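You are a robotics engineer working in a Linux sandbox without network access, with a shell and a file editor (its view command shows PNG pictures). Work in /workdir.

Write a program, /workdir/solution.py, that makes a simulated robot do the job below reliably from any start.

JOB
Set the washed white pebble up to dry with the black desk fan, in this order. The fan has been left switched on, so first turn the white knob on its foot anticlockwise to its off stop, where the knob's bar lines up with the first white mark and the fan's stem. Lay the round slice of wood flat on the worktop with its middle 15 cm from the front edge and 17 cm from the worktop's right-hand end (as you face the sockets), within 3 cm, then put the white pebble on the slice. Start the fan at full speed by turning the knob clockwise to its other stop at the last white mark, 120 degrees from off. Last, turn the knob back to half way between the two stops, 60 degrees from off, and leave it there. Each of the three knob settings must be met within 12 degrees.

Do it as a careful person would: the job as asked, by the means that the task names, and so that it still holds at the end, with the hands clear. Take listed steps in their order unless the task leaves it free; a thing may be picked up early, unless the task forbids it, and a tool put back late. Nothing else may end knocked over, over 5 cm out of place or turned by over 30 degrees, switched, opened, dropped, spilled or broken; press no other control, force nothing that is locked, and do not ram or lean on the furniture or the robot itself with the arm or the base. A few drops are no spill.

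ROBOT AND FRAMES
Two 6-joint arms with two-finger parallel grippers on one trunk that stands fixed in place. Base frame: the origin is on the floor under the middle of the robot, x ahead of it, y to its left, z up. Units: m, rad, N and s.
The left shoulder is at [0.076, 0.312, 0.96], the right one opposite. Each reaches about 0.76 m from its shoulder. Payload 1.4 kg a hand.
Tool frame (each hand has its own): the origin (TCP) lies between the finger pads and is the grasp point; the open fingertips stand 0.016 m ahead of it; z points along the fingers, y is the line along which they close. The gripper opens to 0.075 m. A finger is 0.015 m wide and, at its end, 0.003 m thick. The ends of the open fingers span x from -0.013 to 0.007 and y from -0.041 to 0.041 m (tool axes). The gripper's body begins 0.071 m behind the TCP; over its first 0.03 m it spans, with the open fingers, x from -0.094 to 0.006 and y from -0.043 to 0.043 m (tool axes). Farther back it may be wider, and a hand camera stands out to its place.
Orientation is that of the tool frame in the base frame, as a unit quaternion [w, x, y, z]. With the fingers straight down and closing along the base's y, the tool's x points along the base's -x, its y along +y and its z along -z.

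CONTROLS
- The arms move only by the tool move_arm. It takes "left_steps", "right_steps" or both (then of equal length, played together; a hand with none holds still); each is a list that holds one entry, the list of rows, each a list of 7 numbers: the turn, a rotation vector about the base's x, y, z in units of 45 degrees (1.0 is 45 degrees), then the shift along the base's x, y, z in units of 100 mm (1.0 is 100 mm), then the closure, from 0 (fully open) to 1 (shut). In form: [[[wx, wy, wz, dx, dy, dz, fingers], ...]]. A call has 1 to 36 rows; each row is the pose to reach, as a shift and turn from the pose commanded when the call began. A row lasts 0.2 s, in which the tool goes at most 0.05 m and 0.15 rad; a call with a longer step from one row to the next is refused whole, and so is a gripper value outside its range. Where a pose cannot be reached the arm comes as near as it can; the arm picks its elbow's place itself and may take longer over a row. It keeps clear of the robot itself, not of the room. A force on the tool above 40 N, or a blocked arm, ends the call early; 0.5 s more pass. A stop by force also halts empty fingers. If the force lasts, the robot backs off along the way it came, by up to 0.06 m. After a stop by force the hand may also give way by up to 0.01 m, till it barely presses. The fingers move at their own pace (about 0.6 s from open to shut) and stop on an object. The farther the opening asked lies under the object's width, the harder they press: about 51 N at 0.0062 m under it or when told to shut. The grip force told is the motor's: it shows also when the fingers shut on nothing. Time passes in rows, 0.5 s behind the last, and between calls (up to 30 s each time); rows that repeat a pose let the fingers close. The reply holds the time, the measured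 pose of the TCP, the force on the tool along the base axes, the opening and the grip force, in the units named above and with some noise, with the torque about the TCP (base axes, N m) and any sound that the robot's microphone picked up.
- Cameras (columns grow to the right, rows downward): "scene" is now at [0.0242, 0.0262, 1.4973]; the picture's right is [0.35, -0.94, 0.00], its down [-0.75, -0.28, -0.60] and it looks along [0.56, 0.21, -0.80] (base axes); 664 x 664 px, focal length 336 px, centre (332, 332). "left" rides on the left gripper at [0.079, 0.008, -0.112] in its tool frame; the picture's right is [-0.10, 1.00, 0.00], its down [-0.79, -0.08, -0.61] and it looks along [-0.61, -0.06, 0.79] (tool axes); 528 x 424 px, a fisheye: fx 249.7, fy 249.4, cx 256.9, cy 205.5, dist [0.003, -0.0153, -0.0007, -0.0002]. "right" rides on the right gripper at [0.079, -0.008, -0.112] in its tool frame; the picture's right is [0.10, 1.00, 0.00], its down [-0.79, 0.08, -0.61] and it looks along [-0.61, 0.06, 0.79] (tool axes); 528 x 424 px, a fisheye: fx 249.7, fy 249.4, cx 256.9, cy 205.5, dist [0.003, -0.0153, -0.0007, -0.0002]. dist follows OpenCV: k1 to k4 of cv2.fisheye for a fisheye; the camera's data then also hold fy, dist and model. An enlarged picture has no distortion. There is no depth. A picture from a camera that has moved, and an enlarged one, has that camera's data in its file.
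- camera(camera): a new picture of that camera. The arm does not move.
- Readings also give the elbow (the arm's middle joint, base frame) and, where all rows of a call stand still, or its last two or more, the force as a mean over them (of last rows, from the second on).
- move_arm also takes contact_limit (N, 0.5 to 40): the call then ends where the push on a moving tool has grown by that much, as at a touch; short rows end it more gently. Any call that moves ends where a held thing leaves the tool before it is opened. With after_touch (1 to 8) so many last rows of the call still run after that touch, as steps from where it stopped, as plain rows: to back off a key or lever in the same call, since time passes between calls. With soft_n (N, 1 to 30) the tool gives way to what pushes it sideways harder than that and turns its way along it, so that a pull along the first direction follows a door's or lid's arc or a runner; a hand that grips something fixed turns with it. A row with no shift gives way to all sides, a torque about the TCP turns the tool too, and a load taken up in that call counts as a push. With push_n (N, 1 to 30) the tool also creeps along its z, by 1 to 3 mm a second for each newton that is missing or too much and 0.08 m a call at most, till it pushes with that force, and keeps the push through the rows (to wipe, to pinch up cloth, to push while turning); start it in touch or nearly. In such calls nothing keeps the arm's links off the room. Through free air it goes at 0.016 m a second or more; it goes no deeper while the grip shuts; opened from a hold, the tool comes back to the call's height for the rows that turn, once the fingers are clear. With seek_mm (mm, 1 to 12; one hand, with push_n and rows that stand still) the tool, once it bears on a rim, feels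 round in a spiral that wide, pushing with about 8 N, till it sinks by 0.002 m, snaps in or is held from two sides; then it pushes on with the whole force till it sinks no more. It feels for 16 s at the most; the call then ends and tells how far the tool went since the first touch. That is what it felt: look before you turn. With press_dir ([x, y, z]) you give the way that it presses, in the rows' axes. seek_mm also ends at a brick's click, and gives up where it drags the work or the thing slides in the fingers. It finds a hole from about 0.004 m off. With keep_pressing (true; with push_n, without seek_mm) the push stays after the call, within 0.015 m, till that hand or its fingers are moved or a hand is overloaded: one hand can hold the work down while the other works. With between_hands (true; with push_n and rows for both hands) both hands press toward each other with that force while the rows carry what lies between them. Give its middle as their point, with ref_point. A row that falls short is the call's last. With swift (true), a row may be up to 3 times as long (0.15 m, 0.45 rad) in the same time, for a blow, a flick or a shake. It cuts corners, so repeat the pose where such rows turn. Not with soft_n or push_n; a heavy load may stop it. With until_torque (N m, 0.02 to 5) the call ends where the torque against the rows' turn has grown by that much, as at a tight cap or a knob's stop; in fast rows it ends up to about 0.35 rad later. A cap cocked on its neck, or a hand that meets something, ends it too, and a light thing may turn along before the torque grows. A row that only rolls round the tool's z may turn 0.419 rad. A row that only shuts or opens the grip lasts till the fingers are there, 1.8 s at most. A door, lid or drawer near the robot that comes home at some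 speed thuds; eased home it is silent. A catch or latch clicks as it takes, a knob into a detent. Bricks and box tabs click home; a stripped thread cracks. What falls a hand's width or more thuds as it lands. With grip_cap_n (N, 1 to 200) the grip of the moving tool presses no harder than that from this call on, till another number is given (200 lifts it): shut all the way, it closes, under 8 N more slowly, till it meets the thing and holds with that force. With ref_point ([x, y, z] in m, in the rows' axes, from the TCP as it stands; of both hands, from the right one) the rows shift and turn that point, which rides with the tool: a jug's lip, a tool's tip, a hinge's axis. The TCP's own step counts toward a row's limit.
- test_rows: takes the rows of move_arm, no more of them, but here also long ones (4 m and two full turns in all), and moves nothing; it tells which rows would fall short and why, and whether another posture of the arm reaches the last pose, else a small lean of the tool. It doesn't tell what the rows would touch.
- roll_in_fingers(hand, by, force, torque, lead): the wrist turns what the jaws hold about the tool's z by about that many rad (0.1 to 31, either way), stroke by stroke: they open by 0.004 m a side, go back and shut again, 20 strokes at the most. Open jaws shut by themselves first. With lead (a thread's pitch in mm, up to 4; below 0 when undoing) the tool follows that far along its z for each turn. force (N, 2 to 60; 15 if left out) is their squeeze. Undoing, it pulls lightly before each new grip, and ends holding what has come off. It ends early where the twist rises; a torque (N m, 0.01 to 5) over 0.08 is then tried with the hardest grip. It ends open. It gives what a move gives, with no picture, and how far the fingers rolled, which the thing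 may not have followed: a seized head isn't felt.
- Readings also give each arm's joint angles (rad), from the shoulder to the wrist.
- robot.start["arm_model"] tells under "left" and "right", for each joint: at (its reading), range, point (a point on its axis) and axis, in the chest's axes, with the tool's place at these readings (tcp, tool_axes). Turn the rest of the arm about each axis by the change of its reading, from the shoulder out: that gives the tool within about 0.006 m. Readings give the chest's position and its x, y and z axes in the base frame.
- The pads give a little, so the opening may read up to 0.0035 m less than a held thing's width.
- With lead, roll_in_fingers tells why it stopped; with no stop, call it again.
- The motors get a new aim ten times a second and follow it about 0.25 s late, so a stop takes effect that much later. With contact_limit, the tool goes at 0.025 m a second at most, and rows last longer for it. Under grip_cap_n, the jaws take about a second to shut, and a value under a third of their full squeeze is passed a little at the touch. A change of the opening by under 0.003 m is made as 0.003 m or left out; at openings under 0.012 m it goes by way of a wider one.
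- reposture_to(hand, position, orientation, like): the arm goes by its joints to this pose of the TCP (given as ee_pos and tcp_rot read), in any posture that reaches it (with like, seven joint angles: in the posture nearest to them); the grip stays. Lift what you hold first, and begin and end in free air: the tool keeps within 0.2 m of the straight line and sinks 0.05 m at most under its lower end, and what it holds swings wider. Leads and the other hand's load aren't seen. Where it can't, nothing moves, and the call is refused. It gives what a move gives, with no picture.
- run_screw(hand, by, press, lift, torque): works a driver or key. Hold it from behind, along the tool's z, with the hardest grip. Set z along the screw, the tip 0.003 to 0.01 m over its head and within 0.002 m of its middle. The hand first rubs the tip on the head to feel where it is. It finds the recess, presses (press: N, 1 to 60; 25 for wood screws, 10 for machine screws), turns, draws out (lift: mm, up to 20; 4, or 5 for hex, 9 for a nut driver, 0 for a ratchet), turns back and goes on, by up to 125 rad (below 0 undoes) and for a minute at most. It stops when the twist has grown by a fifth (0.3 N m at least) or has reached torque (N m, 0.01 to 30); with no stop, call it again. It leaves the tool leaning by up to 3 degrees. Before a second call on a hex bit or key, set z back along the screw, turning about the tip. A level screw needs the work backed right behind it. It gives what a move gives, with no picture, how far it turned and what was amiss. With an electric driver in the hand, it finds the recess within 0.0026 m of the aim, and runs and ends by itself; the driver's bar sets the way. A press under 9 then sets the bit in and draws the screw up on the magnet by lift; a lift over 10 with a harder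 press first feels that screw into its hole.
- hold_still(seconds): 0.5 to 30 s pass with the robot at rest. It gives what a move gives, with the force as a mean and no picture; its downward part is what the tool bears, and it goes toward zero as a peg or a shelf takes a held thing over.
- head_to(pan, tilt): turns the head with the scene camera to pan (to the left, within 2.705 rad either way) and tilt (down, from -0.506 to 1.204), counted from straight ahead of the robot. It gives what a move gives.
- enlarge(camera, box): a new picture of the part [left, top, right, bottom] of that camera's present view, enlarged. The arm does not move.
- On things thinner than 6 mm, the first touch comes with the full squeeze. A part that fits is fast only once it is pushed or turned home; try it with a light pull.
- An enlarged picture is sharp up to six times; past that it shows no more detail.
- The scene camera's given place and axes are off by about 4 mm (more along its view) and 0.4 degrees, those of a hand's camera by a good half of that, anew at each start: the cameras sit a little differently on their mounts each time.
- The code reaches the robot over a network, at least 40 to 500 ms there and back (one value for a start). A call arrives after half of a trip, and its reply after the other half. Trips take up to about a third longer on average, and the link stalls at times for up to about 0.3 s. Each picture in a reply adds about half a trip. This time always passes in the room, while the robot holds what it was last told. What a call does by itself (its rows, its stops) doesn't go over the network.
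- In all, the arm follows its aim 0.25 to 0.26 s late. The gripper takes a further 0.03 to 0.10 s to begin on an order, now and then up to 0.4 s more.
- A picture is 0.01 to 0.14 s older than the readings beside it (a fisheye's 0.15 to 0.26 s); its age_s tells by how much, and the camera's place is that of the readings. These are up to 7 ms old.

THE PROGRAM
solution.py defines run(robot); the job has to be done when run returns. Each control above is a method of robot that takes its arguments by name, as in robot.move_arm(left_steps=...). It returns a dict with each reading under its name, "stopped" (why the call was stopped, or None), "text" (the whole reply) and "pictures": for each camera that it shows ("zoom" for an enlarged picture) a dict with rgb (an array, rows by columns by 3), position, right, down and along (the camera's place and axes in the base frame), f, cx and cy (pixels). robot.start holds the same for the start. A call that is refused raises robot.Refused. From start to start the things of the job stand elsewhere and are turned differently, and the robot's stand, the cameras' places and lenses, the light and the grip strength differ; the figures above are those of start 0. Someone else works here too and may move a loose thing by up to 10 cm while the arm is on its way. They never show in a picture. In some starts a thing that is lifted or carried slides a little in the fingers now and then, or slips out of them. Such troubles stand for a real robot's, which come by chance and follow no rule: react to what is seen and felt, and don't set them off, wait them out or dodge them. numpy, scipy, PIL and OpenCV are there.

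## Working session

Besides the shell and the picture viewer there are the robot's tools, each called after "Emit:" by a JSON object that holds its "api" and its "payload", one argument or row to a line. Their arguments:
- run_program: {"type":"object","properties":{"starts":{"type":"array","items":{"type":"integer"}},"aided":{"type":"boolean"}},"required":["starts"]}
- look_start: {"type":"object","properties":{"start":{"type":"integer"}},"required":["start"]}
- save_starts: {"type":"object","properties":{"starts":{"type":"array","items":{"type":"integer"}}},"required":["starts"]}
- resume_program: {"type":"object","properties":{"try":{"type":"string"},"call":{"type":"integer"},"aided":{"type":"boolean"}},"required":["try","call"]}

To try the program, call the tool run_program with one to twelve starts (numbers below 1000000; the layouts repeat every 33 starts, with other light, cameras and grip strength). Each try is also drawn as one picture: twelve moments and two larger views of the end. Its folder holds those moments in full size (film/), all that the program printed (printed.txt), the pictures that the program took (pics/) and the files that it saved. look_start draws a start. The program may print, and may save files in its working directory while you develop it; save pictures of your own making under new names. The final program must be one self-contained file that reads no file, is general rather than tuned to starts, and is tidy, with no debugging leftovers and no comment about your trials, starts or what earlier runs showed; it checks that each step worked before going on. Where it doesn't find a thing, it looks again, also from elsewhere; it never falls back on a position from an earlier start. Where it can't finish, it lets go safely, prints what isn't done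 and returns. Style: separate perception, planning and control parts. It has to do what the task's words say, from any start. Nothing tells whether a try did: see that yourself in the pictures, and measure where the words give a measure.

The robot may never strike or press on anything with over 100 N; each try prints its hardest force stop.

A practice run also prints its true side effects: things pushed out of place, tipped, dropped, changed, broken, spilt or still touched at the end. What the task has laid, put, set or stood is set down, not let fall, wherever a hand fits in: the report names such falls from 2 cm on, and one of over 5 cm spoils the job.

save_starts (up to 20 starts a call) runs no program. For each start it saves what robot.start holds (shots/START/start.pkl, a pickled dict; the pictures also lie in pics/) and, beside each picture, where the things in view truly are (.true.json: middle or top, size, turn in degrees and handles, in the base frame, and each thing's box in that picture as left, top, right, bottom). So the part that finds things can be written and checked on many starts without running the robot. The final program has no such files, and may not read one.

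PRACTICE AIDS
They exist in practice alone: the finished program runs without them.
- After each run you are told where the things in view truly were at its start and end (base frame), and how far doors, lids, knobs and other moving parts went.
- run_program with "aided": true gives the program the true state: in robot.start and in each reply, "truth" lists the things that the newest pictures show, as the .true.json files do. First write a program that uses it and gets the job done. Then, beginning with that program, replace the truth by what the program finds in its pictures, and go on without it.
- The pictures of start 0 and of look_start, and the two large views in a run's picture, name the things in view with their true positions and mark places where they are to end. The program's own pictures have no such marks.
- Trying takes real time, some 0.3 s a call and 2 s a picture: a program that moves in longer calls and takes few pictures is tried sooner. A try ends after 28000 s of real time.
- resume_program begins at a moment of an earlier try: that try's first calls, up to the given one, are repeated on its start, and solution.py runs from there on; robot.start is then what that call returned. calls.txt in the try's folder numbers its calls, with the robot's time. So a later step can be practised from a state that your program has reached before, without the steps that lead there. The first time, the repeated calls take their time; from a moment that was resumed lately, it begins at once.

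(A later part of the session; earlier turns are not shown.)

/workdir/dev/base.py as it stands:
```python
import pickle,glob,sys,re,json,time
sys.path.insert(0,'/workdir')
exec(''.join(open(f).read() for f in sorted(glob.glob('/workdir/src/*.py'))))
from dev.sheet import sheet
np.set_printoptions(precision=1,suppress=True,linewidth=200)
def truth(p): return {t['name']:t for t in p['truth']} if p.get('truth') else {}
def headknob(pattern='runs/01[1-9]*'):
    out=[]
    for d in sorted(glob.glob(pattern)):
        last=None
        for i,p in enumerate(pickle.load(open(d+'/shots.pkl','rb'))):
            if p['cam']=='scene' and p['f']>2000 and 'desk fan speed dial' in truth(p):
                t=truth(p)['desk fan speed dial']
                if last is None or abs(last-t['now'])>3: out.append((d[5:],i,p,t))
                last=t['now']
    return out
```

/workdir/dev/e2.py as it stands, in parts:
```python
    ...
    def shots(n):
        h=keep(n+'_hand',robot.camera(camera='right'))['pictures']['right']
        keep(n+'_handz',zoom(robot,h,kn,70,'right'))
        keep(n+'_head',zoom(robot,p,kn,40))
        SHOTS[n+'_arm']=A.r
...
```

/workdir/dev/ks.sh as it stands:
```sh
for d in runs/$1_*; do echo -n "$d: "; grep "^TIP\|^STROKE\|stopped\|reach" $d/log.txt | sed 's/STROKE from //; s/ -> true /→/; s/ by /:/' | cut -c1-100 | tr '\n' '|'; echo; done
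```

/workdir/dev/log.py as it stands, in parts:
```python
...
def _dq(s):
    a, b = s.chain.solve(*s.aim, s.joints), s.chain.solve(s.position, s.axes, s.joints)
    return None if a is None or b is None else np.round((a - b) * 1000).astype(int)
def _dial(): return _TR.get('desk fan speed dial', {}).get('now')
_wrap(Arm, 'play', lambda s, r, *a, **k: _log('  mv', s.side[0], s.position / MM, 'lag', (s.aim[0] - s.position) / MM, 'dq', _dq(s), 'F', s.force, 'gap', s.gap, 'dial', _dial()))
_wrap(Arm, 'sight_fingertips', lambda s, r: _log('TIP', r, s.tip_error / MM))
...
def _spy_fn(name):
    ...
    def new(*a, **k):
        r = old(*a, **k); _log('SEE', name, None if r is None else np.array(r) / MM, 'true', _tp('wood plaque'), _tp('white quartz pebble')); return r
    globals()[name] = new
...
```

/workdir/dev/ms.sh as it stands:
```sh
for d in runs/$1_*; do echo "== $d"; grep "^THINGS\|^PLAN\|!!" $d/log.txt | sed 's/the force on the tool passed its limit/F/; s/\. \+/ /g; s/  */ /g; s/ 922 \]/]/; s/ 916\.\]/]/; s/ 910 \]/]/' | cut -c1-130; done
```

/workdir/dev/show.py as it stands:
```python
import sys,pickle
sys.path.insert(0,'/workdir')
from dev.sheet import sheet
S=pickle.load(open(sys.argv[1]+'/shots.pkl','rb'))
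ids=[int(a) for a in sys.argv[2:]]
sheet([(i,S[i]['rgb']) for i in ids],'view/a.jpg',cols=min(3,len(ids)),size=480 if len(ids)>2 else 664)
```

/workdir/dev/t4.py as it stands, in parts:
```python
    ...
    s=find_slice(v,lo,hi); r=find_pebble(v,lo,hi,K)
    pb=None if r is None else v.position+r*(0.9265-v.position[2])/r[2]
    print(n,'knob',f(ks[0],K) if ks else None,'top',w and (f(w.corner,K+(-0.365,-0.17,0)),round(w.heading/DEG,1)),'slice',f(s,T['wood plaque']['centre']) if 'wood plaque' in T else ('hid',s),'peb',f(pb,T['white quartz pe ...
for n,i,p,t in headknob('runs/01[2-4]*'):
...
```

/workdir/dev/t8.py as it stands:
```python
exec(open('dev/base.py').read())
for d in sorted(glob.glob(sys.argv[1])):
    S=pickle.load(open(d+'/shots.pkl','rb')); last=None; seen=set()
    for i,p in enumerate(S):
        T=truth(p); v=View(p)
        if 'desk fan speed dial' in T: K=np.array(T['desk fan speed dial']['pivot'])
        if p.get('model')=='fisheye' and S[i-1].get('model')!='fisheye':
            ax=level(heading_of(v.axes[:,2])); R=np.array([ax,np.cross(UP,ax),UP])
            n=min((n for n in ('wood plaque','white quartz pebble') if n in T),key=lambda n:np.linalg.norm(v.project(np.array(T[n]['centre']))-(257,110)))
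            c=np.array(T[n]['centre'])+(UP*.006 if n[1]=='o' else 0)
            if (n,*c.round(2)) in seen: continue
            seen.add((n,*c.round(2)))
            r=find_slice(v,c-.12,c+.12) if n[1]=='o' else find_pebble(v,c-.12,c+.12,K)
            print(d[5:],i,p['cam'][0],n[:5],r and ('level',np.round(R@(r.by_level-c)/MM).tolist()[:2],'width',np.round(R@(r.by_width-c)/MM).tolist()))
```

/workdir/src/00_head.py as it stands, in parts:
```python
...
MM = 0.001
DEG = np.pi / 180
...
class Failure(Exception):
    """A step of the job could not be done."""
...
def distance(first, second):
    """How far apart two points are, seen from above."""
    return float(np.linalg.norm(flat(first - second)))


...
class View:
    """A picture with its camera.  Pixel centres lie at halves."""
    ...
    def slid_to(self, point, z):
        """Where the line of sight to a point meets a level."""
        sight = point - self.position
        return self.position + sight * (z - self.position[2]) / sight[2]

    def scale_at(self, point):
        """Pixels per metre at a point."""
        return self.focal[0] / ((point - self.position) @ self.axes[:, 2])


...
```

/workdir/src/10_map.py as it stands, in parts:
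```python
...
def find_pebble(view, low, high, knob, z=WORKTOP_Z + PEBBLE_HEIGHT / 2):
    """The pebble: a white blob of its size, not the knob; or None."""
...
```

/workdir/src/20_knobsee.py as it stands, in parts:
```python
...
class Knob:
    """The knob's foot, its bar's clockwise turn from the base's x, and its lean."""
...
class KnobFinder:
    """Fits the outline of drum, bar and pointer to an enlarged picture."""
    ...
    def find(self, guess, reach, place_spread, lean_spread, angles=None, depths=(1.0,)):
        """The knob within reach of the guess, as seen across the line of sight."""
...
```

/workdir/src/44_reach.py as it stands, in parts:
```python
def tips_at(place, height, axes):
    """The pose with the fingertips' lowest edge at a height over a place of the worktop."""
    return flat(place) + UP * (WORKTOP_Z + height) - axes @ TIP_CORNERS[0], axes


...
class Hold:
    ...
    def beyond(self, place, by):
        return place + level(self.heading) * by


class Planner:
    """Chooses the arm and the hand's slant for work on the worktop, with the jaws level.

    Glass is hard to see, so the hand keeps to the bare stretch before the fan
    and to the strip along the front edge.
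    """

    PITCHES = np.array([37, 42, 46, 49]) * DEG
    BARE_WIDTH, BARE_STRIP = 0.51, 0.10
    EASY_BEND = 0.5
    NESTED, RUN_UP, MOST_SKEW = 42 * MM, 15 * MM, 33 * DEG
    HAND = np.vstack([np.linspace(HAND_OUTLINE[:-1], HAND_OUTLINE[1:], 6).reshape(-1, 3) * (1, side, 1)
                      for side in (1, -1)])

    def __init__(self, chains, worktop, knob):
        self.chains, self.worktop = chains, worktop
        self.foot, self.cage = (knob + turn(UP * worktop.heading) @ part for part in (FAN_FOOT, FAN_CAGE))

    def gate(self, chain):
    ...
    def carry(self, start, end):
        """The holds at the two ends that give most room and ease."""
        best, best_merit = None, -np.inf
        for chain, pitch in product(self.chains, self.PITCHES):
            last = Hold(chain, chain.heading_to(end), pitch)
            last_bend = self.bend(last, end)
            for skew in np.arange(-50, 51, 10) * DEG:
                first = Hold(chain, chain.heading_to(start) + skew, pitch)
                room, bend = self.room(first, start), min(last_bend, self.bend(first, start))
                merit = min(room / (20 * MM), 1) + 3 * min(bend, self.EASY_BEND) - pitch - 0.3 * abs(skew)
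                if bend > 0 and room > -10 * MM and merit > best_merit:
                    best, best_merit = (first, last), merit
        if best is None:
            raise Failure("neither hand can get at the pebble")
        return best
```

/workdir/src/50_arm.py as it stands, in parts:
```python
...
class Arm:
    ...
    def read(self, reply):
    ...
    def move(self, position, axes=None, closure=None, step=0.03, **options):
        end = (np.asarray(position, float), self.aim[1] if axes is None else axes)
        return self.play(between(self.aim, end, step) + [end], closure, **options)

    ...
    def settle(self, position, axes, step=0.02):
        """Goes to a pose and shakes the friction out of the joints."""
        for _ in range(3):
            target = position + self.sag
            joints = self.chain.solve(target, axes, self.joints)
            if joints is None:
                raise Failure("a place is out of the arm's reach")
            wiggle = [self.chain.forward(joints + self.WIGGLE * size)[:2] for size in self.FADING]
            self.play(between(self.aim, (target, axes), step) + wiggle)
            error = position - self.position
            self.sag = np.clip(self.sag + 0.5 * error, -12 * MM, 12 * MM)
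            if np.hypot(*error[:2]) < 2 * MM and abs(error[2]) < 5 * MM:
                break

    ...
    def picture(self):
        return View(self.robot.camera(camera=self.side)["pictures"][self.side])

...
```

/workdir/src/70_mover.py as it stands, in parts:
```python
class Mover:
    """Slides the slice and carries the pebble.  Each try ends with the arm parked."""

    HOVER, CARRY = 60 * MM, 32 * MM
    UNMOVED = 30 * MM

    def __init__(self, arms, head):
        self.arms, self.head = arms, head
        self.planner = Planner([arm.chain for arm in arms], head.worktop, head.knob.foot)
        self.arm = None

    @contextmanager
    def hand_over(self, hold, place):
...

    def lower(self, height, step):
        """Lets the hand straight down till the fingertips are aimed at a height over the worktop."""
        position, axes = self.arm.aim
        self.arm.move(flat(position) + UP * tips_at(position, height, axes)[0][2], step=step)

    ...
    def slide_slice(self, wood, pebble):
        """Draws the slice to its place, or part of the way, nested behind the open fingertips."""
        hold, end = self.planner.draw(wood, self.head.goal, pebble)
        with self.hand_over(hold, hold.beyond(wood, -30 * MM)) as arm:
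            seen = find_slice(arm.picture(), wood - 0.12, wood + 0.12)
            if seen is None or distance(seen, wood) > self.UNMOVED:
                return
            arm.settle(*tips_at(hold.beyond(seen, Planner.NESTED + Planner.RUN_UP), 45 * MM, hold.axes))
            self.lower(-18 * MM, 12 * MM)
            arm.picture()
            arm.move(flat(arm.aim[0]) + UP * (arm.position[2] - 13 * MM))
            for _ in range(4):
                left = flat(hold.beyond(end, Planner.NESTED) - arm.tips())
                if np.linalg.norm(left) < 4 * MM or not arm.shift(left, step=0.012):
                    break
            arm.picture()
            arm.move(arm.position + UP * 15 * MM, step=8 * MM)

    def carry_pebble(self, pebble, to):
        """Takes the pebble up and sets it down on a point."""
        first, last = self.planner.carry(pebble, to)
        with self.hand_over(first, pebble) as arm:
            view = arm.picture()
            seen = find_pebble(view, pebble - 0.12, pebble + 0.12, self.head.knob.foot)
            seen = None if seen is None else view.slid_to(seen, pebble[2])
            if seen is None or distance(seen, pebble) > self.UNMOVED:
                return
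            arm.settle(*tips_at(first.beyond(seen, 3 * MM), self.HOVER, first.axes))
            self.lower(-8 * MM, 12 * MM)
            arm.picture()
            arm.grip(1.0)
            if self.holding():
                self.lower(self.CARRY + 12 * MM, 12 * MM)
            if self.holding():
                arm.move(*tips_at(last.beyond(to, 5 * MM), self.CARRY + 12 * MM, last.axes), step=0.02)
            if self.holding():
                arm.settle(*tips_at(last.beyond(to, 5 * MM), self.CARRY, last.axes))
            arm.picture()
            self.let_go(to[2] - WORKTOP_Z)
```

View /workdir/start0/pics/000_scene.png

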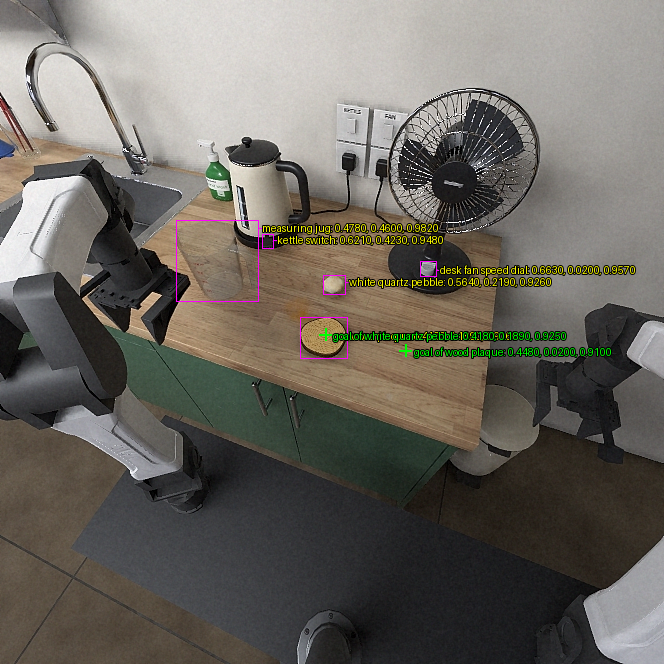

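```bash
cd /workdir && python - <<'EOF'
import re
def sub(f,a,b):
    s=open(f).read(); assert s.count(a)==1,(f,a,s.count(a)); open(f,'w').write(s.replace(a,b))
sub('src/55_head.py','''            return None
        raised = view''','''            return None
        wood, pebble = wood.by_level, pebble.by_level
        raised = view''')
sub('src/50_arm.py','''                raise Failure("a place is out of the arm's reach")
''','''                self.move(target, axes, step=step)
                return
''')
f='src/70_mover.py'
sub(f,'UNMOVED = 30 * MM','UNMOVED = 40 * MM')
sub(f,'        self.arm = None\n','        self.arm = self.doubted = None\n')
sub(f,'''    def lower(self''','''    def confirmed(self, expected, seen):
        """Where a thing lies, as the hand camera has seen it; None when it seems to have been moved.

        The head is believed if it has found the thing in the doubted place once more.
        """
        doubted, self.doubted = self.doubted, None
        if seen is not None and distance(seen, expected) < self.UNMOVED:
            return seen
        if doubted is not None and distance(doubted, expected) < 8 * MM:
            return expected
        self.doubted = expected
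        return None

    def lower(self''')
sub(f,'''            if seen is None or distance(seen, wood) > self.UNMOVED:
                return
''','''            seen = self.confirmed(wood, seen and seen.by_width)
            if seen is None:
                return
''')
sub(f,'''            view = arm.picture()
            seen = find_pebble(view, pebble - 0.12, pebble + 0.12, self.head.knob.foot)
            seen = None if seen is None else view.slid_to(seen, pebble[2])
            if seen is None or distance(seen, pebble) > self.UNMOVED:
                return
            arm.settle(*tips_at(first.beyond(seen, 3 * MM), self.HOVER, first.axes))
''','''            seen = find_pebble(arm.picture(), pebble - 0.12, pebble + 0.12, self.head.knob.foot, pebble[2])
            seen = self.confirmed(pebble, seen and (seen.by_level + seen.by_width) / 2)
            if seen is None:
                return
            arm.settle(*tips_at(seen, self.HOVER, first.axes))
''')
sub('dev/log.py',"None if r is None else np.array(r) / MM","r and (r.by_level / MM, r.by_width / MM)")
sub('dev/t4.py',"    pb=None if r is None else v.position+r*(0.9265-v.position[2])/r[2]\n","    pb=r and r.by_level; s=s and s.by_level\n")
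f='src/44_reach.py'
sub(f,"3 * min(bend, self.EASY_BEND)","3 * min(bend, self.CARRY_BEND)")
sub(f,"    EASY_BEND = 0.5\n","    EASY_BEND, CARRY_BEND = 0.5, 0.8\n")
EOF
python dev/t4.py 2>&1 | tail -45
```

```text
0 knob [6 1] top ('[-3  6]', np.float64(0.0)) slice [-1  3] peb [-1  8] 0.8
1 knob [22 10] top None slice [8 9] peb [12 12] 0.8
2 knob [-11   4] top None slice [-7 -2] peb [-5  1] 0.7
3 knob [-9  3] top ('[-3 -5]', np.float64(0.2)) slice [1 0] peb [3 2] 0.5
4 knob [-20   7] top ('[-13   5]', np.float64(0.5)) slice [-11   4] peb [-13   7] 0.5
5 knob [ 0 -3] top ('[-5 -2]', np.float64(0.0)) slice [-3 -2] peb [-1  2] 0.5
6 knob [16  1] top None slice [1 0] peb [7 3] 0.5
7 knob [ 1 -8] top None slice [-2 -5] peb [ 1 -1] 0.5
8 knob [13 -2] top None slice [ 2 -5] peb [ 2 -3] 0.6
9 knob [-2 -2] top None slice [-10   0] peb [-10   4] 0.5
10 knob [12 -3] top ('[-5 -8]', np.float64(0.0)) slice [-3 -5] peb [ 2 -2] 0.5
11 knob [1 4] top None slice [-6  1] peb [-4  4] 0.5
12 knob [-5  7] top None slice [6 3] peb [7 7] 0.5
13 knob [-306  600] top ('[-3  2]', np.float64(0.0)) slice [-1  0] peb [0 4] 0.5
14 knob [ 0 -6] top ('[-7  0]', np.float64(0.0)) slice [-7 -4] peb [-7  0] 0.5
15 knob [3 8] top ('[-1  0]', np.float64(0.5)) slice [-1  1] peb [0 4] 0.5
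16 knob [-12  -1] top ('[-10   0]', np.float64(-0.2)) slice [-5 -2] peb [-6  2] 0.4
17 knob [12  3] top ('[-1  0]', np.float64(0.0)) slice [2 1] peb [3 4] 0.5
18 knob [ 13 -15] top ('[  3 -10]', np.float64(0.0)) slice [  4 -11] peb [ 6 -9] 0.5
19 knob [12  2] top ('[ 1 -2]', np.float64(0.0)) slice [ 2 -2] peb [4 1] 0.5
20 knob [-11  -8] top None slice [  1 -10] peb [ 4 -6] 0.4
21 knob [16  1] top None slice [3 2] peb [9 9] 0.5
22 knob [1 1] top None slice [1 1] peb [3 3] 0.4
23 knob [-8  7] top ('[-3  4]', np.float64(0.0)) slice [-4  0] peb [-3  3] 0.5
24 knob [-9  5] top ('[-3  3]', np.float64(0.2)) slice [-3  1] peb [-3  4] 0.5
25 knob [ 6 -1] top ('[-7  1]', np.float64(0.2)) slice [-5  2] peb [-5  7] 0.5
26 knob [1 1] top None slice [-4 -2] peb [-6  0] 0.5
27 knob [-6 -6] top ('[ -5 -10]', np.float64(0.0)) slice [-2 -9] peb [-1 -7] 0.5
28 knob [-6 -4] top ('[-5 -2]', np.float64(-0.2)) slice [ 0 -6] peb [-1 -3] 0.5
29 knob [0 6] top ('[-1  1]', np.float64(0.2)) slice [0 2] peb [1 5] 0.5
30 knob [-9 -4] top ('[-7 -4]', np.float64(0.0)) slice [-8 -7] peb [-6 -4] 0.5
31 knob [18  3] top ('[1 4]', np.float64(0.0)) slice [3 5] peb [8 9] 0.5
32 knob [-3  1] top ('[-1  1]', np.float64(0.2)) slice [1 1] peb [2 5] 0.5
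012_start0 knob [-6  4] top ('[-1  4]', np.float64(0.0)) slice [2 2] peb [2 6] 0.5
014_start1 knob [10 10] top ('[3 8]', np.float64(0.0)) slice [8 9] peb [11 12] 0.5
013_start2 knob [-17   4] top ('[-7  2]', np.float64(0.0)) slice [-6 -2] peb [-5  0] 0.5
014_start3 knob [-6  0] top ('[-3 -4]', np.float64(0.0)) slice [0 0] peb [2 2] 0.5
013_start4 knob [-20   7] top ('[-13   9]', np.float64(0.2)) slice [-11   5] peb [-12   8] 0.5
014_start18 knob [-2 -9] top ('[-1 -7]', np.float64(-0.5)) slice [  5 -10] peb [ 6 -9] 0.4
-0.9 -0.9 -0.8 -0.8 -0.7 -0.9 -1.1 -0.9 -1.0 -0.9 
```

```bash
cd /workdir && cat src/*.py dev/log.py > solution.py && python -c "import solution" ; rm -f log.txt
```

```text
(no output)
```

Emit:
{"api": "run_program", "payload": {
  "starts": [5,12,19,3],
  "aided": true
}}

```text
start 5: the program ran to its end; ended at 336 s after 216 calls; force stops 0; side effects: none; picture: runs/020_start5/film.png
truly, at the start (base frame, m): desk fan speed dial middle [0.663, -0.03, 0.957], turned to 85.0 degrees (shut 0.0, open 120.0); wood plaque middle [0.41, 0.231, 0.916], turned -77.0 degrees; spot before the fan top [0.448, -0.03, 0.91], turned 0.0 degrees; white quartz pebble middle [0.534, 0.178, 0.926], turned -133.0 degrees; measuring jug middle [0.478, 0.41, 0.982], turned -90.0 degrees; kettle switch middle [0.621, 0.373, 0.948], turned to 0.0 degrees (shut 0.0, open 14.0); desk fan middle [0.733, -0.03, 1.109], turned -90.0 degrees
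truly, at the end (base frame, m): desk fan speed dial middle [0.663, -0.03, 0.957], turned to 60.1 degrees (shut 0.0, open 120.0); wood plaque middle [0.443, -0.041, 0.916], turned -58.0 degrees; spot before the fan top [0.448, -0.03, 0.91], turned 0.0 degrees; white quartz pebble middle [0.443, -0.039, 0.938], turned -160.0 degrees; measuring jug middle [0.478, 0.41, 0.982], turned -90.0 degrees; kettle switch middle [0.621, 0.373, 0.948], turned to 0.0 degrees (shut 0.0, open 14.0); desk fan vanes middle [0.691, -0.03, 1.175], turned to 373343.0 degrees (shut 0.0, open 180.0); desk fan middle [0.733, -0.03, 1.109], turned -90.0 degrees
truly, parts that move: desk fan speed dial turns from 0 (shut) to 120 (open) degrees: 85 at the start, -0 to 120 on the way, 60.1 at the end; kettle switch turns from 0 (shut) to 14 (open) degrees: 0 at the start, 0 to 0 on the way, 0 at the end; desk fan vanes turns from 0 (shut) to 180 (open) degrees: 55.8 at the start, 55.8 to 373343 on the way, 373343 at the end; fan socket switch turns from -7 (shut) to 7 (open) degrees: 7 at the start, 7 to 7 on the way, 7 at the end; kettle socket switch turns from -7 (shut) to 7 (open) degrees: 7 at the start, 7 to 7 on the way, 7 at the end; kettle lid turns from 0 (shut) to 82 (open) degrees: -0 at the start, -0 to -0 on the way, -0 at the end; right cupboard door turns from 0 (shut) to 94 (open) degrees: 0 at the start, 0 to 0 on the way, 0 at the end
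Done: the pebble lies on the slice before the fan, which runs at half speed.

start 12: the program ran to its end; ended at 256 s after 192 calls; force stops 0; side effects: none; picture: runs/020_start12/film.png
truly, at the start (base frame, m): desk fan speed dial middle [0.713, -0.13, 0.957], turned to 85.0 degrees (shut 0.0, open 120.0); wood plaque middle [0.443, -0.041, 0.916], turned 117.0 degrees; spot before the fan top [0.498, -0.13, 0.91], turned 0.0 degrees; white quartz pebble middle [0.602, 0.021, 0.926], turned 15.0 degrees; measuring jug middle [0.528, 0.31, 0.982], turned -90.0 degrees; kettle switch middle [0.671, 0.273, 0.948], turned to 0.0 degrees (shut 0.0, open 14.0); left cupboard door middle [0.397, 0.311, 0.51], turned to 0.0 degrees (shut 0.0, open 94.0); right cupboard door middle [0.397, -0.082, 0.51], turned to 0.0 degrees (shut 0.0, open 94.0)
truly, at the end (base frame, m): desk fan speed dial middle [0.713, -0.13, 0.957], turned to 59.9 degrees (shut 0.0, open 120.0); wood plaque middle [0.505, -0.126, 0.916], turned 126.0 degrees; spot before the fan top [0.498, -0.13, 0.91], turned 0.0 degrees; white quartz pebble middle [0.515, -0.118, 0.938], turned -2.0 degrees; measuring jug middle [0.528, 0.31, 0.982], turned -90.0 degrees; desk fan vanes middle [0.741, -0.13, 1.175], turned to 316069.7 degrees (shut 0.0, open 180.0); desk fan middle [0.783, -0.13, 1.109], turned -90.0 degrees
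truly, parts that move: desk fan speed dial turns from 0 (shut) to 120 (open) degrees: 85 at the start, -0 to 120 on the way, 59.9 at the end; kettle switch turns from 0 (shut) to 14 (open) degrees: 0 at the start, 0 to 0 on the way, 0 at the end; left cupboard door turns from 0 (shut) to 94 (open) degrees: 0 at the start, 0 to 0 on the way, 0 at the end; right cupboard door turns from 0 (shut) to 94 (open) degrees: 0 at the start, 0 to 0 on the way, 0 at the end; desk fan vanes turns from 0 (shut) to 180 (open) degrees: 55.8 at the start, 55.8 to 316070 on the way, 316070 at the end; fan socket switch turns from -7 (shut) to 7 (open) degrees: 7 at the start, 7 to 7 on the way, 7 at the end; kettle socket switch turns from -7 (shut) to 7 (open) degrees: 7 at the start, 7 to 7 on the way, 7 at the end; kettle lid turns from 0 (shut) to 82 (open) degrees: -0 at the start, -0 to -0 on the way, -0 at the end
Done: the pebble lies on the slice before the fan, which runs at half speed.

start 19: the program ran to its end; ended at 51 s after 26 calls; force stops 0; side effects: none; picture: runs/020_start19/film.png
truly, at the start (base frame, m): desk fan speed dial middle [0.663, -0.08, 0.957], turned to 85.0 degrees (shut 0.0, open 120.0); wood plaque middle [0.35, 0.187, 0.916], turned -172.0 degrees; spot before the fan top [0.448, -0.08, 0.91], turned 0.0 degrees; white quartz pebble middle [0.543, 0.086, 0.926], turned 31.0 degrees; measuring jug middle [0.478, 0.36, 0.982], turned -90.0 degrees; kettle switch middle [0.621, 0.323, 0.948], turned to 0.0 degrees (shut 0.0, open 14.0)
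truly, at the end (base frame, m): desk fan speed dial middle [0.663, -0.08, 0.957], turned to 85.0 degrees (shut 0.0, open 120.0); wood plaque middle [0.35, 0.187, 0.916], turned -172.0 degrees; spot before the fan top [0.448, -0.08, 0.91], turned 0.0 degrees; white quartz pebble middle [0.543, 0.086, 0.926], turned 31.0 degrees; measuring jug middle [0.478, 0.36, 0.982], turned -90.0 degrees; desk fan vanes middle [0.691, -0.08, 1.175], turned to 55.8 degrees (shut 0.0, open 180.0); desk fan middle [0.733, -0.08, 1.109], turned -90.0 degrees; kettle switch middle [0.621, 0.323, 0.948], turned to 0.0 degrees (shut 0.0, open 14.0)
truly, parts that move: desk fan speed dial turns from 0 (shut) to 120 (open) degrees: 85 at the start, 85 to 85 on the way, 85 at the end; kettle switch turns from 0 (shut) to 14 (open) degrees: 0 at the start, 0 to 0 on the way, 0 at the end; desk fan vanes turns from 0 (shut) to 180 (open) degrees: 55.8 at the start, 55.8 to 55.8 on the way, 55.8 at the end; fan socket switch turns from -7 (shut) to 7 (open) degrees: 7 at the start, 7 to 7 on the way, 7 at the end
Stopped, as the hand camera does not find the knob. Not done: turn the fan off; lay the slice in its place and the pebble on it; turn the fan to full speed and back to half.

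start 3: the program ran to its end; ended at 306 s after 187 calls; force stops 0; side effects: none; picture: runs/020_start3/film.png
truly, at the start (base frame, m): desk fan speed dial middle [0.663, -0.18, 0.957], turned to 85.0 degrees (shut 0.0, open 120.0); wood plaque middle [0.401, 0.078, 0.916], turned 48.0 degrees; spot before the fan top [0.448, -0.18, 0.91], turned 0.0 degrees; white quartz pebble middle [0.553, 0.017, 0.926], turned -123.0 degrees; measuring jug middle [0.478, 0.26, 0.982], turned -90.0 degrees; desk fan middle [0.733, -0.18, 1.109], turned -90.0 degrees
truly, at the end (base frame, m): desk fan speed dial middle [0.663, -0.18, 0.957], turned to 59.8 degrees (shut 0.0, open 120.0); wood plaque middle [0.442, -0.195, 0.916], turned 54.0 degrees; spot before the fan top [0.448, -0.18, 0.91], turned 0.0 degrees; white quartz pebble middle [0.428, -0.199, 0.938], turned -139.0 degrees; measuring jug middle [0.478, 0.26, 0.982], turned -90.0 degrees; desk fan vanes middle [0.691, -0.18, 1.175], turned to 363864.5 degrees (shut 0.0, open 180.0); desk fan middle [0.733, -0.18, 1.109], turned -90.0 degrees; kettle switch middle [0.621, 0.223, 0.948], turned to 0.0 degrees (shut 0.0, open 14.0)
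truly, parts that move: desk fan speed dial turns from 0 (shut) to 120 (open) degrees: 85 at the start, -0 to 120 on the way, 59.8 at the end; kettle switch turns from 0 (shut) to 14 (open) degrees: 0 at the start, 0 to 0 on the way, 0 at the end; desk fan vanes turns from 0 (shut) to 180 (open) degrees: 55.8 at the start, 55.8 to 363864 on the way, 363864 at the end; fan socket switch turns from -7 (shut) to 7 (open) degrees: 7 at the start, 7 to 7 on the way, 7 at the end; kettle socket switch turns from -7 (shut) to 7 (open) degrees: 7 at the start, 7 to 7 on the way, 7 at the end; kettle lid turns from 0 (shut) to 82 (open) degrees: -0 at the start, -0 to -0 on the way, -0 at the end; left cupboard door turns from 0 (shut) to 94 (open) degrees: 0 at the start, 0 to 0 on the way, 0 at the end; right cupboard door turns from 0 (shut) to 94 (open) degrees: 0 at the start, 0 to 0 on the way, 0 at the end
Done: the pebble lies on the slice before the fan, which runs at half speed.
```

```bash
cd /workdir; cat runs/020_start19/log.txt | cut -c1-170; sh dev/ks.sh 020; sh dev/ms.sh 020
```

```text
  mv l [ 260.5  469.3 1050.1] lag [-0.5  0.7 -0.1] dq [ -5 -10  10 -11  -3   2] F [2.1 2.1 1.6] gap 0.0751 dial 85.0
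  mv r [ 378.4 -409.7  970. ] lag [ 1.4 -0.6  5. ] dq [ -1  -9 -10   3  -3  -3] F [-4.5  0.5 -4.2] gap 0.0751 dial 85.0
  mv r [ 449.9 -360.3 1118.1] lag [0.1 0.3 1.9] dq [  4 -10  14 -22   8  -2] F [ 2.6 -0.5  2.7] gap 0.0751 dial 85.0
  pic 0 camera scene
  pic 1 enlarge scene
  pic 2 enlarge scene
  mv r [ 449.8 -360.1 1117.8] lag [0.2 0.1 2.2] dq [  3  -9  12 -21   7  -2] F [ 2.3 -0.2  2.4] gap 0.0751 dial 85.0
  pic 3 enlarge right
  pic 4 enlarge right
  mv r [ 449.8 -360.3 1118.1] lag [0.2 0.3 1.9] dq [  3  -5   4 -10   6  -3] F [1.3 0.4 0.6] gap 0.0 dial 85.0
  pic 5 enlarge right
TIP True [ 2.9  2.  -1.7]
  mv r [ 507.3 -139.7 1062. ] lag [-0.5  2.4 -6. ] dq [  4   6  16 -20  -3   2] F [-0.2 -0.2  2.2] gap 0.0 dial 85.0
  pic 6 enlarge scene
HEAD 84.7 0.93 true 85.0 [667.9 -83.  946. ]
  mv r [ 616.4 -120.2  994.5] lag [ 2.8 -0.1 -2.5] dq [ -2  12  -4 -12  -1  -6] F [-5.7 -0.9 -0.1] gap 0.0 dial 85.0
  pic 7 enlarge right
  mv r [ 616.6 -120.3  994.6] lag [ 2.6 -0.  -2.6] dq [ -1  12  -3 -13  -1  -6] F [-4.7 -0.8  0. ] gap 0.0 dial 85.0
  mv r [ 510.  -135.9 1055.5] lag [-3.2 -1.4  0.5] dq [  0 -13   7   9   3  -1] F [4.1 0.7 1.1] gap 0.0 dial 85.0
  mv r [ 451.8 -357.8 1118.9] lag [-1.8 -2.2  1.1] dq [ -6 -14  16 -15  -2  -7] F [1.5 0.3 0.9] gap 0.0 dial 85.0
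  mv r [ 507.  -138.8 1061.4] lag [-0.1  1.4 -5.4] dq [ 2  8  6 -5 -2  2] F [-0.7 -0.2  2.6] gap 0.0 dial 85.0
  pic 8 enlarge scene
HEAD 84.7 0.93 true 85.0 [667.9 -83.  946. ]
  mv r [ 614.1 -120.4  994.3] lag [ 5.1  0.1 -2.3] dq [ -2  20 -19  -4   0  -5] F [-4.3 -0.1  0.1] gap 0.0 dial 85.0
  pic 9 enlarge right
  mv r [ 614.3 -120.5  994.4] lag [ 4.9  0.2 -2.4] dq [ -3  20 -19  -4  -2  -6] F [-5.3 -1.   0. ] gap 0.0 dial 85.0
  mv r [ 510.4 -136.4 1055.7] lag [-3.5 -1.   0.3] dq [  4 -14  11   5  10   2] F [4.5 0.5 0.7] gap 0.0 dial 85.0
  mv r [ 450.9 -359.  1119.5] lag [-0.9 -1.   0.5] dq [  1 -11  18 -21   7  -6] F [2.4 0.9 0.5] gap 0.0 dial 85.0
runs/020_start12: TIP True [ 1.6  0.1 -0.5]|85:-89→-0.0|-0:125→60.0|60:64→119.7|119:-59→84.7|85:-25→59.8|
runs/020_start19: TIP True [ 2.9  2.  -1.7]|
runs/020_start3: TIP True [ 4.8  0.4 -0.9]|86:-89→0.3|0:125→60.4|60:65→119.4|120:-59→78.4|79:-18→59.6|
runs/020_start5: TIP True [ 1.8 -0.7 -2.1]|85:-89→0.0|-1:125→60.5|60:64→60.2|60:65→119.3|119:-59→81.6|82:-21→60.1|
== runs/020_start12
 !! ['heard: click']
 !! ['heard: click']
THINGS [449.4 -37.1] [608 28.8 926.5] goal [ 499.8 -128] true [443 -41] [602 21 926.]
PLAN draw r h96 p37 to [ 499.8 -128 ]
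THINGS [ 511.4 -121.6] [607.8 28.7 926.5] goal [ 499.8 -128] true [ 505 -126] [602 21 926.]
PLAN carry l h-26 p46 -> l h-43 p46
THINGS [ 511.9 -121.5] [ 521 -110.9 938.5] goal [ 499.8 -128] true [ 505 -126] [ 515 -118 938.]
 !! ['heard: click']
 !! ['heard: click']
THINGS [ 511.8 -121.4] [ 520.9 -110.7 938.5] goal [ 499.8 -128] true [ 505 -126] [ 515 -118 938.]
== runs/020_start19
== runs/020_start3
 !! ['heard: click']
 !! ['heard: click']
THINGS [401.1 78] [554.8 18.4 926.5] goal [ 444.2 -182.9] true [401 78] [553 17 926.]
PLAN draw r h84 p46 to [ 444.2 -182.9]
THINGS [ 440.4 -193.7] [554.8 18.4 926.5] goal [ 444.2 -182.9] true [ 441 -192] [553 17 926.]
PLAN carry r h33 p42 -> r h16 p42
THINGS [ 442 -196.3] [ 426.8 -199.4 938.5] goal [ 444.2 -182.9] true [ 442 -195] [ 428 -199 938.]
 !! ['heard: click']
 !! ['heard: click']
THINGS [ 442 -196.3] [ 426.9 -199.6 938.5] goal [ 444.2 -182.9] true [ 442 -195] [ 428 -199 938.]
== runs/020_start5
 !! ['heard: click']
 !! ['heard: click']
THINGS [406.1 228.9] [531.2 180.1 926.5] goal [442.2 -31] true [410 231] [534 178 926.]
PLAN draw l h24 p37 to [352.2 149 ]
THINGS [401.8 178.7] [531.2 180.1 926.5] goal [442.2 -31] true [406 181] [534 178 926.]
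PLAN draw l h60 p37 to [382.2 104 ]
THINGS [377.7 102.3] [531.2 180 926.5] goal [442.2 -31] true [381 104] [534 178 926.]
PLAN draw r h108 p42 to [442.2 -31 ]
THINGS [439.7 -42.7] [531.2 180.1 926.5] goal [442.2 -31] true [443 -41] [534 178 926.]
PLAN carry l h-14 p37 -> l h-42 p37
THINGS [439.6 -42.7] [439.9 -37.2 938.5] goal [442.2 -31] true [443 -41] [443 -39 938.]
 !! ['heard: click']
 !! ['heard: click']
 !! ['heard: click']
THINGS [439.5 -42.5] [439.9 -37.1 938.5] goal [442.2 -31] true [443 -41] [443 -39 938.]
```

```bash
cd /workdir && python dev/show.py runs/020_start19 7 9 6 3 4 5
```

```text
(no output)
```

View /workdir/view/a.jpg

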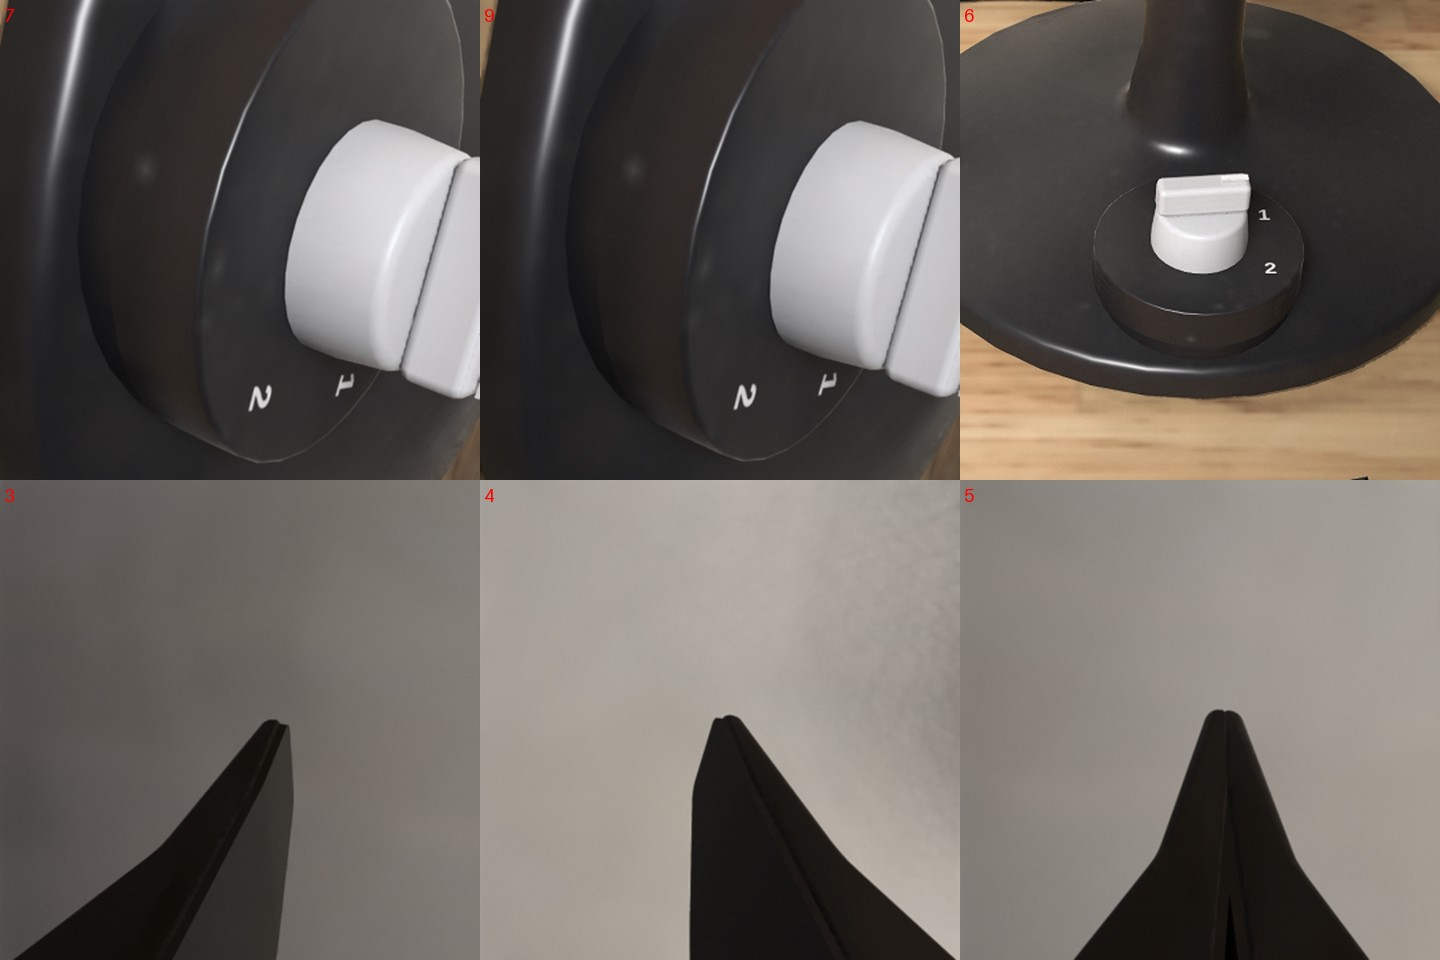

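```bash
cd /workdir && python dev/t8.py 'runs/0[12][09]*' 2>&1 | cut -c1-120; for d in runs/020_*; do echo $d; grep -m1 "^KNOB" $d/log.txt | cut -c1-100; done; for d in runs/01[1-4]_*; do echo -n "$d "; grep -m1 "^KNOB" $d/log.txt | cut -c1-100; done
```

```text
Traceback (most recent call last):
  File "/workdir/dev/t8.py", line 5, in <module>
    T=truth(p); v=View(p)
  File "<string>", line 6, in truth
AttributeError: 'str' object has no attribute 'get'
runs/020_start12
KNOB seen 84 0.89 true 85.0 foot [ 718.9 -128.3  941.7] a [23.8 35.7] b [-40.  -38.9] h 45.7
runs/020_start19
runs/020_start3
KNOB seen 83 0.92 true 85.0 foot [ 665.6 -174.7  944.6] a [28.6 40.6] b [-46.4 -45.8] h 40.0
runs/020_start5
KNOB seen 81 0.81 true 85.0 foot [657.5 -29.  960.2] a [25.7 37.7] b [-41.6 -41.4] h 24.4
runs/011_start0 KNOB seen 80 0.88 true 85.0 foot [663.3  16.4 943.5] a [ 6.9 18.9] b [-37.7 -37.4] h 38.3
runs/012_start0 KNOB seen 80 0.87 true 85.0 foot [663.3  16.  943.1] a [16.3 28.3] b [-43.5 -43.3] h 41.3
runs/012_start1 KNOB seen 81 0.88 true 85.0 foot [ 714.3 -129.9  941.6] a [22. 34.] b [-36.7 -36.2] h 45.1
runs/012_start2 KNOB seen 83 0.83 true 85.0 foot [ 713.5 -129.9  948.8] a [25.7 37.6] b [-54.1 -53.2] h 39.9
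runs/013_start1 KNOB seen 81 0.87 true 85.0 foot [ 714.7 -130.2  941.5] a [20.8 32.8] b [-36.2 -35.7] h 43.2
runs/013_start2 KNOB seen 83 0.83 true 85.0 foot [ 713.  -129.2  949.8] a [27.7 39.7] b [-53.1 -52.1] h 38.0
runs/013_start3 KNOB seen 81 0.86 true 85.0 foot [ 665.5 -174.6  945. ] a [27.3 39.3] b [-47.2 -46.8] h 39.7
runs/013_start4 KNOB seen 81 0.88 true 85.0 foot [ 715.2 -128.8  937.4] a [16.2 28.2] b [-61.2 -60.8] h 50.4
runs/014_start1 KNOB seen 81 0.87 true 85.0 foot [ 714.5 -129.9  941.6] a [21.6 33.6] b [-37.4 -37.1] h 43.0
runs/014_start18 KNOB seen 80 0.88 true 85.0 foot [710.1 -28.9 937.1] a [32.4 44.4] b [-41.9 -41.8] h 46.4
runs/014_start3 KNOB seen 81 0.86 true 85.0 foot [ 665.4 -174.7  944.7] a [27.5 39.4] b [-47.2 -46.8] h 41.1
```

```bash
cd /workdir && awk '/^PLAN carry/,/^THINGS/' runs/020_start3/log.txt | cut -c1-175;  awk '/^PLAN draw/,/^THINGS/' runs/020_start3/log.txt | cut -c1-175
```

```text
PLAN carry r h33 p42 -> r h16 p42
  mv r [ 289.4 -102.8 1024.8] lag [0.5 1.2 1. ] dq [ 6  6 -8  3  6 -2] F [-1.8 -2.1 -2.3] gap 0.0749 dial 0.3
  mv r [548.   14.9 989.2] lag [ 1.6 -0.4 -2.1] dq [-1  3  5 -9  2 -1] F [3.9 2.6 3. ] gap 0.0749 dial 0.3
  pic 26 camera right
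SEE find_pebble (array([553.6,  22.1, 926.5]), array([585.1,  46.1, 900.8])) true [ 441. -192.  916.] [553.  17. 926.]
  mv r [565.   29.7 985.2] lag [-0.4  0.4 -0.1] dq [  1   6 -12   9   1  -2] F [2.9 2.8 1. ] gap 0.0749 dial 0.3
  mv r [564.2  29.5 928.5] lag [  0.4   0.6 -11.3] dq [  0  18   7 -13  -2  -3] F [4.6 2.2 4.5] gap 0.0749 dial 0.3
  pic 27 camera right
  mv r [565.8  29.1 928.5] lag [ -1.2   1.  -11.3] dq [ 1 17  6 -6 -7  0] F [1.8 1.5 3.4] gap 0.0468 dial 0.3
  mv r [561.1  26.7 965.7] lag [3.5 3.4 3.5] dq [  1  11 -26  -3  -1  -1] F [-6.8 -5.  -3.7] gap 0.0468 dial 0.3
  mv r [ 434.6 -194.9  962.1] lag [3.9 0.6 7.1] dq [ -1 -13   1 -20  -1  -4] F [3.8 1.4 0.3] gap 0.0468 dial 0.3
  mv r [ 432.9 -195.6  950. ] lag [5.9 1.5 7.1] dq [ -1  -4  -9 -17  -2   0] F [-1.2  0.1 -1.6] gap 0.0468 dial 0.3
  mv r [ 436.7 -194.4  954.5] lag [4.9 0.9 6.2] dq [  0  -6  -5 -17   3   2] F [-0.9  0.  -2.5] gap 0.0468 dial 0.3
  pic 28 camera right
  mv r [ 442.1 -192.8  937.8] lag [-0.5 -0.7 -8.6] dq [  0  16  12 -16   4   2] F [-1.   0.5  3.8] gap 0.0468 dial 0.3
  mv r [ 442.1 -192.   938.5] lag [-0.5 -1.5 -9.3] dq [ -2  17  14 -17   2   0] F [-0.5  0.4  0.2] gap 0.0749 dial 0.3
  mv r [ 440.8 -192.   979.2] lag [1.5 0.1 6. ] dq [  2  -7 -11   5   7   5] F [ 1.  -0.8 -2.4] gap 0.0749 dial 0.3
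  mv r [ 290.  -102.4 1020.9] lag [-0.1  0.8  4.9] dq [  5  -4 -12   7   7  11] F [ 1.3 -0.6 -1.6] gap 0.0749 dial 0.3
  mv r [ 447.4 -358.2 1117.5] lag [ 2.6 -1.8  2.5] dq [ -1   4  -3 -14  10   5] F [-1.2  0.3 -2.2] gap 0.0749 dial 0.3
  pic 29 enlarge scene
SEE find_slice (array([ 442. , -196.3,  922. ]), array([ 433. , -191.9,  935. ])) true [ 442. -195.  916.] [ 428. -199.  938.]
SEE find_pebble (array([ 435. , -203.6,  926.5]), array([ 441.2, -206.8,  917.5])) true [ 442. -195.  916.] [ 428. -199.  938.]
THINGS [ 442.  -196.3  922. ] [ 426.8 -199.4  938.5] goal [ 444.2 -182.9  910. ] true [ 442. -195.  916.] [ 428. -199.  938.]
PLAN draw r h84 p46 to [ 444.2 -182.9]
  mv r [ 289.4 -103.4 1024.7] lag [0.5 1.8 1.1] dq [  3   7 -10   4  -1  -2] F [-1.6 -1.7 -2.6] gap 0.0749 dial 0.3
  mv r [395.9  40.1 986.8] lag [1.7 0.  0.7] dq [-2  0  0 -5 -1 -4] F [-1.8 -1.6 -1.9] gap 0.0749 dial 0.3
  pic 22 camera right
SEE find_slice (array([405.2,  69.7, 922. ]), array([406. ,  77.5, 918. ])) true [401.  78. 916.] [553.  17. 926.]
  mv r [411.9 126.2 969.5] lag [ 0.2 -0.1  1.9] dq [ 0 -4  1 -1  2  1] F [6.3 5.8 2.6] gap 0.0749 dial 0.3
  mv r [413.7 128.4 926.4] lag [ -1.6  -2.3 -19.7] dq [  1  25  22 -18   6  -2] F [2.3 0.3 5.6] gap 0.0749 dial 0.3
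  pic 23 camera right
  mv r [413.8 128.3 926.7] lag [ -1.7  -2.2 -13.3] dq [ 1 20  6  4  7 -2] F [-0.5 -0.7  2.8] gap 0.0749 dial 0.3
  mv r [ 445.8 -140.7  921.4] lag [  0.  -10.9  -8. ] dq [ -9   8   0  18  48 -13] F [-2.2  2.   0.9] gap 0.0749 dial 0.3
  mv r [ 446.2 -152.7  921.3] lag [ 1.6 -8.1 -7.9] dq [ -7  18  -9  16  37 -12] F [-3.5  1.9  0.9] gap 0.0749 dial 0.3
  pic 24 camera right
  mv r [ 444.3 -153.   929.6] lag [1.9 0.3 6.7] dq [  4 -12 -11   5  11   7] F [-0.8 -1.1 -2.4] gap 0.0749 dial 0.3
  mv r [ 442.4 -153.1  978. ] lag [1.7 0.2 6.7] dq [  4  -9 -16   6  11   7] F [-0.2 -0.9 -2.5] gap 0.0749 dial 0.3
  mv r [ 291.8 -101.  1027.1] lag [-1.9 -0.6 -1.3] dq [ 4 -2  4  4  6 10] F [1.6 0.5 0. ] gap 0.0749 dial 0.3
  mv r [ 445.3 -359.8 1116.3] lag [ 4.7 -0.2  3.7] dq [  0  12 -14 -11   3   8] F [-3.2  0.3 -1.6] gap 0.0749 dial 0.3
  pic 25 enlarge scene
SEE find_slice (array([ 440.4, -193.7,  922. ]), array([ 430. , -188.7,  937. ])) true [ 441. -192.  916.] [553.  17. 926.]
SEE find_pebble (array([554.8,  18.4, 926.5]), array([576.7,  19.1, 902. ])) true [ 441. -192.  916.] [553.  17. 926.]
THINGS [ 440.4 -193.7  922. ] [554.8  18.4 926.5] goal [ 444.2 -182.9  910. ] true [ 441. -192.  916.] [553.  17. 926.]
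```

```bash
cd /workdir && (python dev/t8.py 'runs/019*'; python dev/t8.py 'runs/020*') 2>&1 | cut -c1-120; cat > dev/t9.py <<'EOF'
exec(open('dev/base.py').read())
S=pickle.load(open('runs/020_start19/shots.pkl','rb'))
for i in (7,9):
    v=View(S[i]); K=np.array(truth(S[i])['desk fan speed dial']['pivot']); t=time.time()
    k=KnobFinder(v).find(Knob(K,85*DEG,np.zeros(2)),35*MM,[20*MM]*3,5*DEG,angles=np.arange(73,98,6)*DEG,depths=(0.9,1,1.1))
    print((k.foot-K)/MM,k.angle/DEG,k.lean/DEG,k.support,time.time()-t,v.size,v.scale_at(K))
EOF
python dev/t9.py
```

```text
019_start0 7 l wood  ('level', [-5.0, -3.0], 'width', [-7.0, -3.0, 1.0])
019_start0 11 r wood  ('level', [5.0, 1.0], 'width', [-5.0, 1.0, 5.0])
019_start0 15 l white ('level', [9.0, -3.0], 'width', [11.0, -3.0, -1.0])
019_start1 7 l wood  ('level', [-0.0, 3.0], 'width', [-4.0, 3.0, 2.0])
019_start1 11 r wood  ('level', [1.0, -2.0], 'width', [1.0, -2.0, 0.0])
019_start1 15 l white ('level', [-1.0, 5.0], 'width', [6.0, 4.0, -5.0])
019_start12 7 r wood  ('level', [-11.0, 2.0], 'width', [-5.0, 2.0, -4.0])
019_start17 7 l wood  ('level', [13.0, -3.0], 'width', [4.0, -3.0, 5.0])
019_start17 11 r wood  ('level', [-16.0, -2.0], 'width', [-8.0, -2.0, -5.0])
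019_start17 15 l white ('level', [15.0, -3.0], 'width', [14.0, -3.0, 1.0])
019_start19 7 r wood  ('level', [43.0, 10.0], 'width', [14.0, 20.0, 16.0])
019_start5 7 l wood  ('level', [9.0, -4.0], 'width', [-2.0, -4.0, 7.0])
019_start5 11 r wood  ('level', [42.0, -1.0], 'width', [10.0, 0.0, 14.0])
020_start12 23 r wood  ('level', [-13.0, 4.0], 'width', [-7.0, 4.0, -4.0])
020_start12 27 l white ('level', [23.0, -5.0], 'width', [4.0, -3.0, 10.0])
020_start3 22 r wood  ('level', [-8.0, -5.0], 'width', [-0.0, -5.0, -4.0])
020_start3 26 r white ('level', [4.0, 4.0], 'width', [44.0, 4.0, -26.0])
020_start5 23 l wood  ('level', [7.0, -8.0], 'width', [-2.0, -5.0, 6.0])
020_start5 29 r wood  ('level', [37.0, -5.0], 'width', [11.0, -3.0, 12.0])
020_start5 33 l white ('level', [16.0, -0.0], 'width', [7.0, -0.0, 7.0])
[-6.4  3.9 34.1] 84.99610131426353 [ 3.3 -4.5] 0.6492890995260664 3.5431807041168213 [528 528] 6770.476796254245
[-6.7  4.  34.5] 74.79414703882803 [ 3.2 -4.8] 0.6195121951219512 3.4408652782440186 [528 528] 6689.270646257421
```

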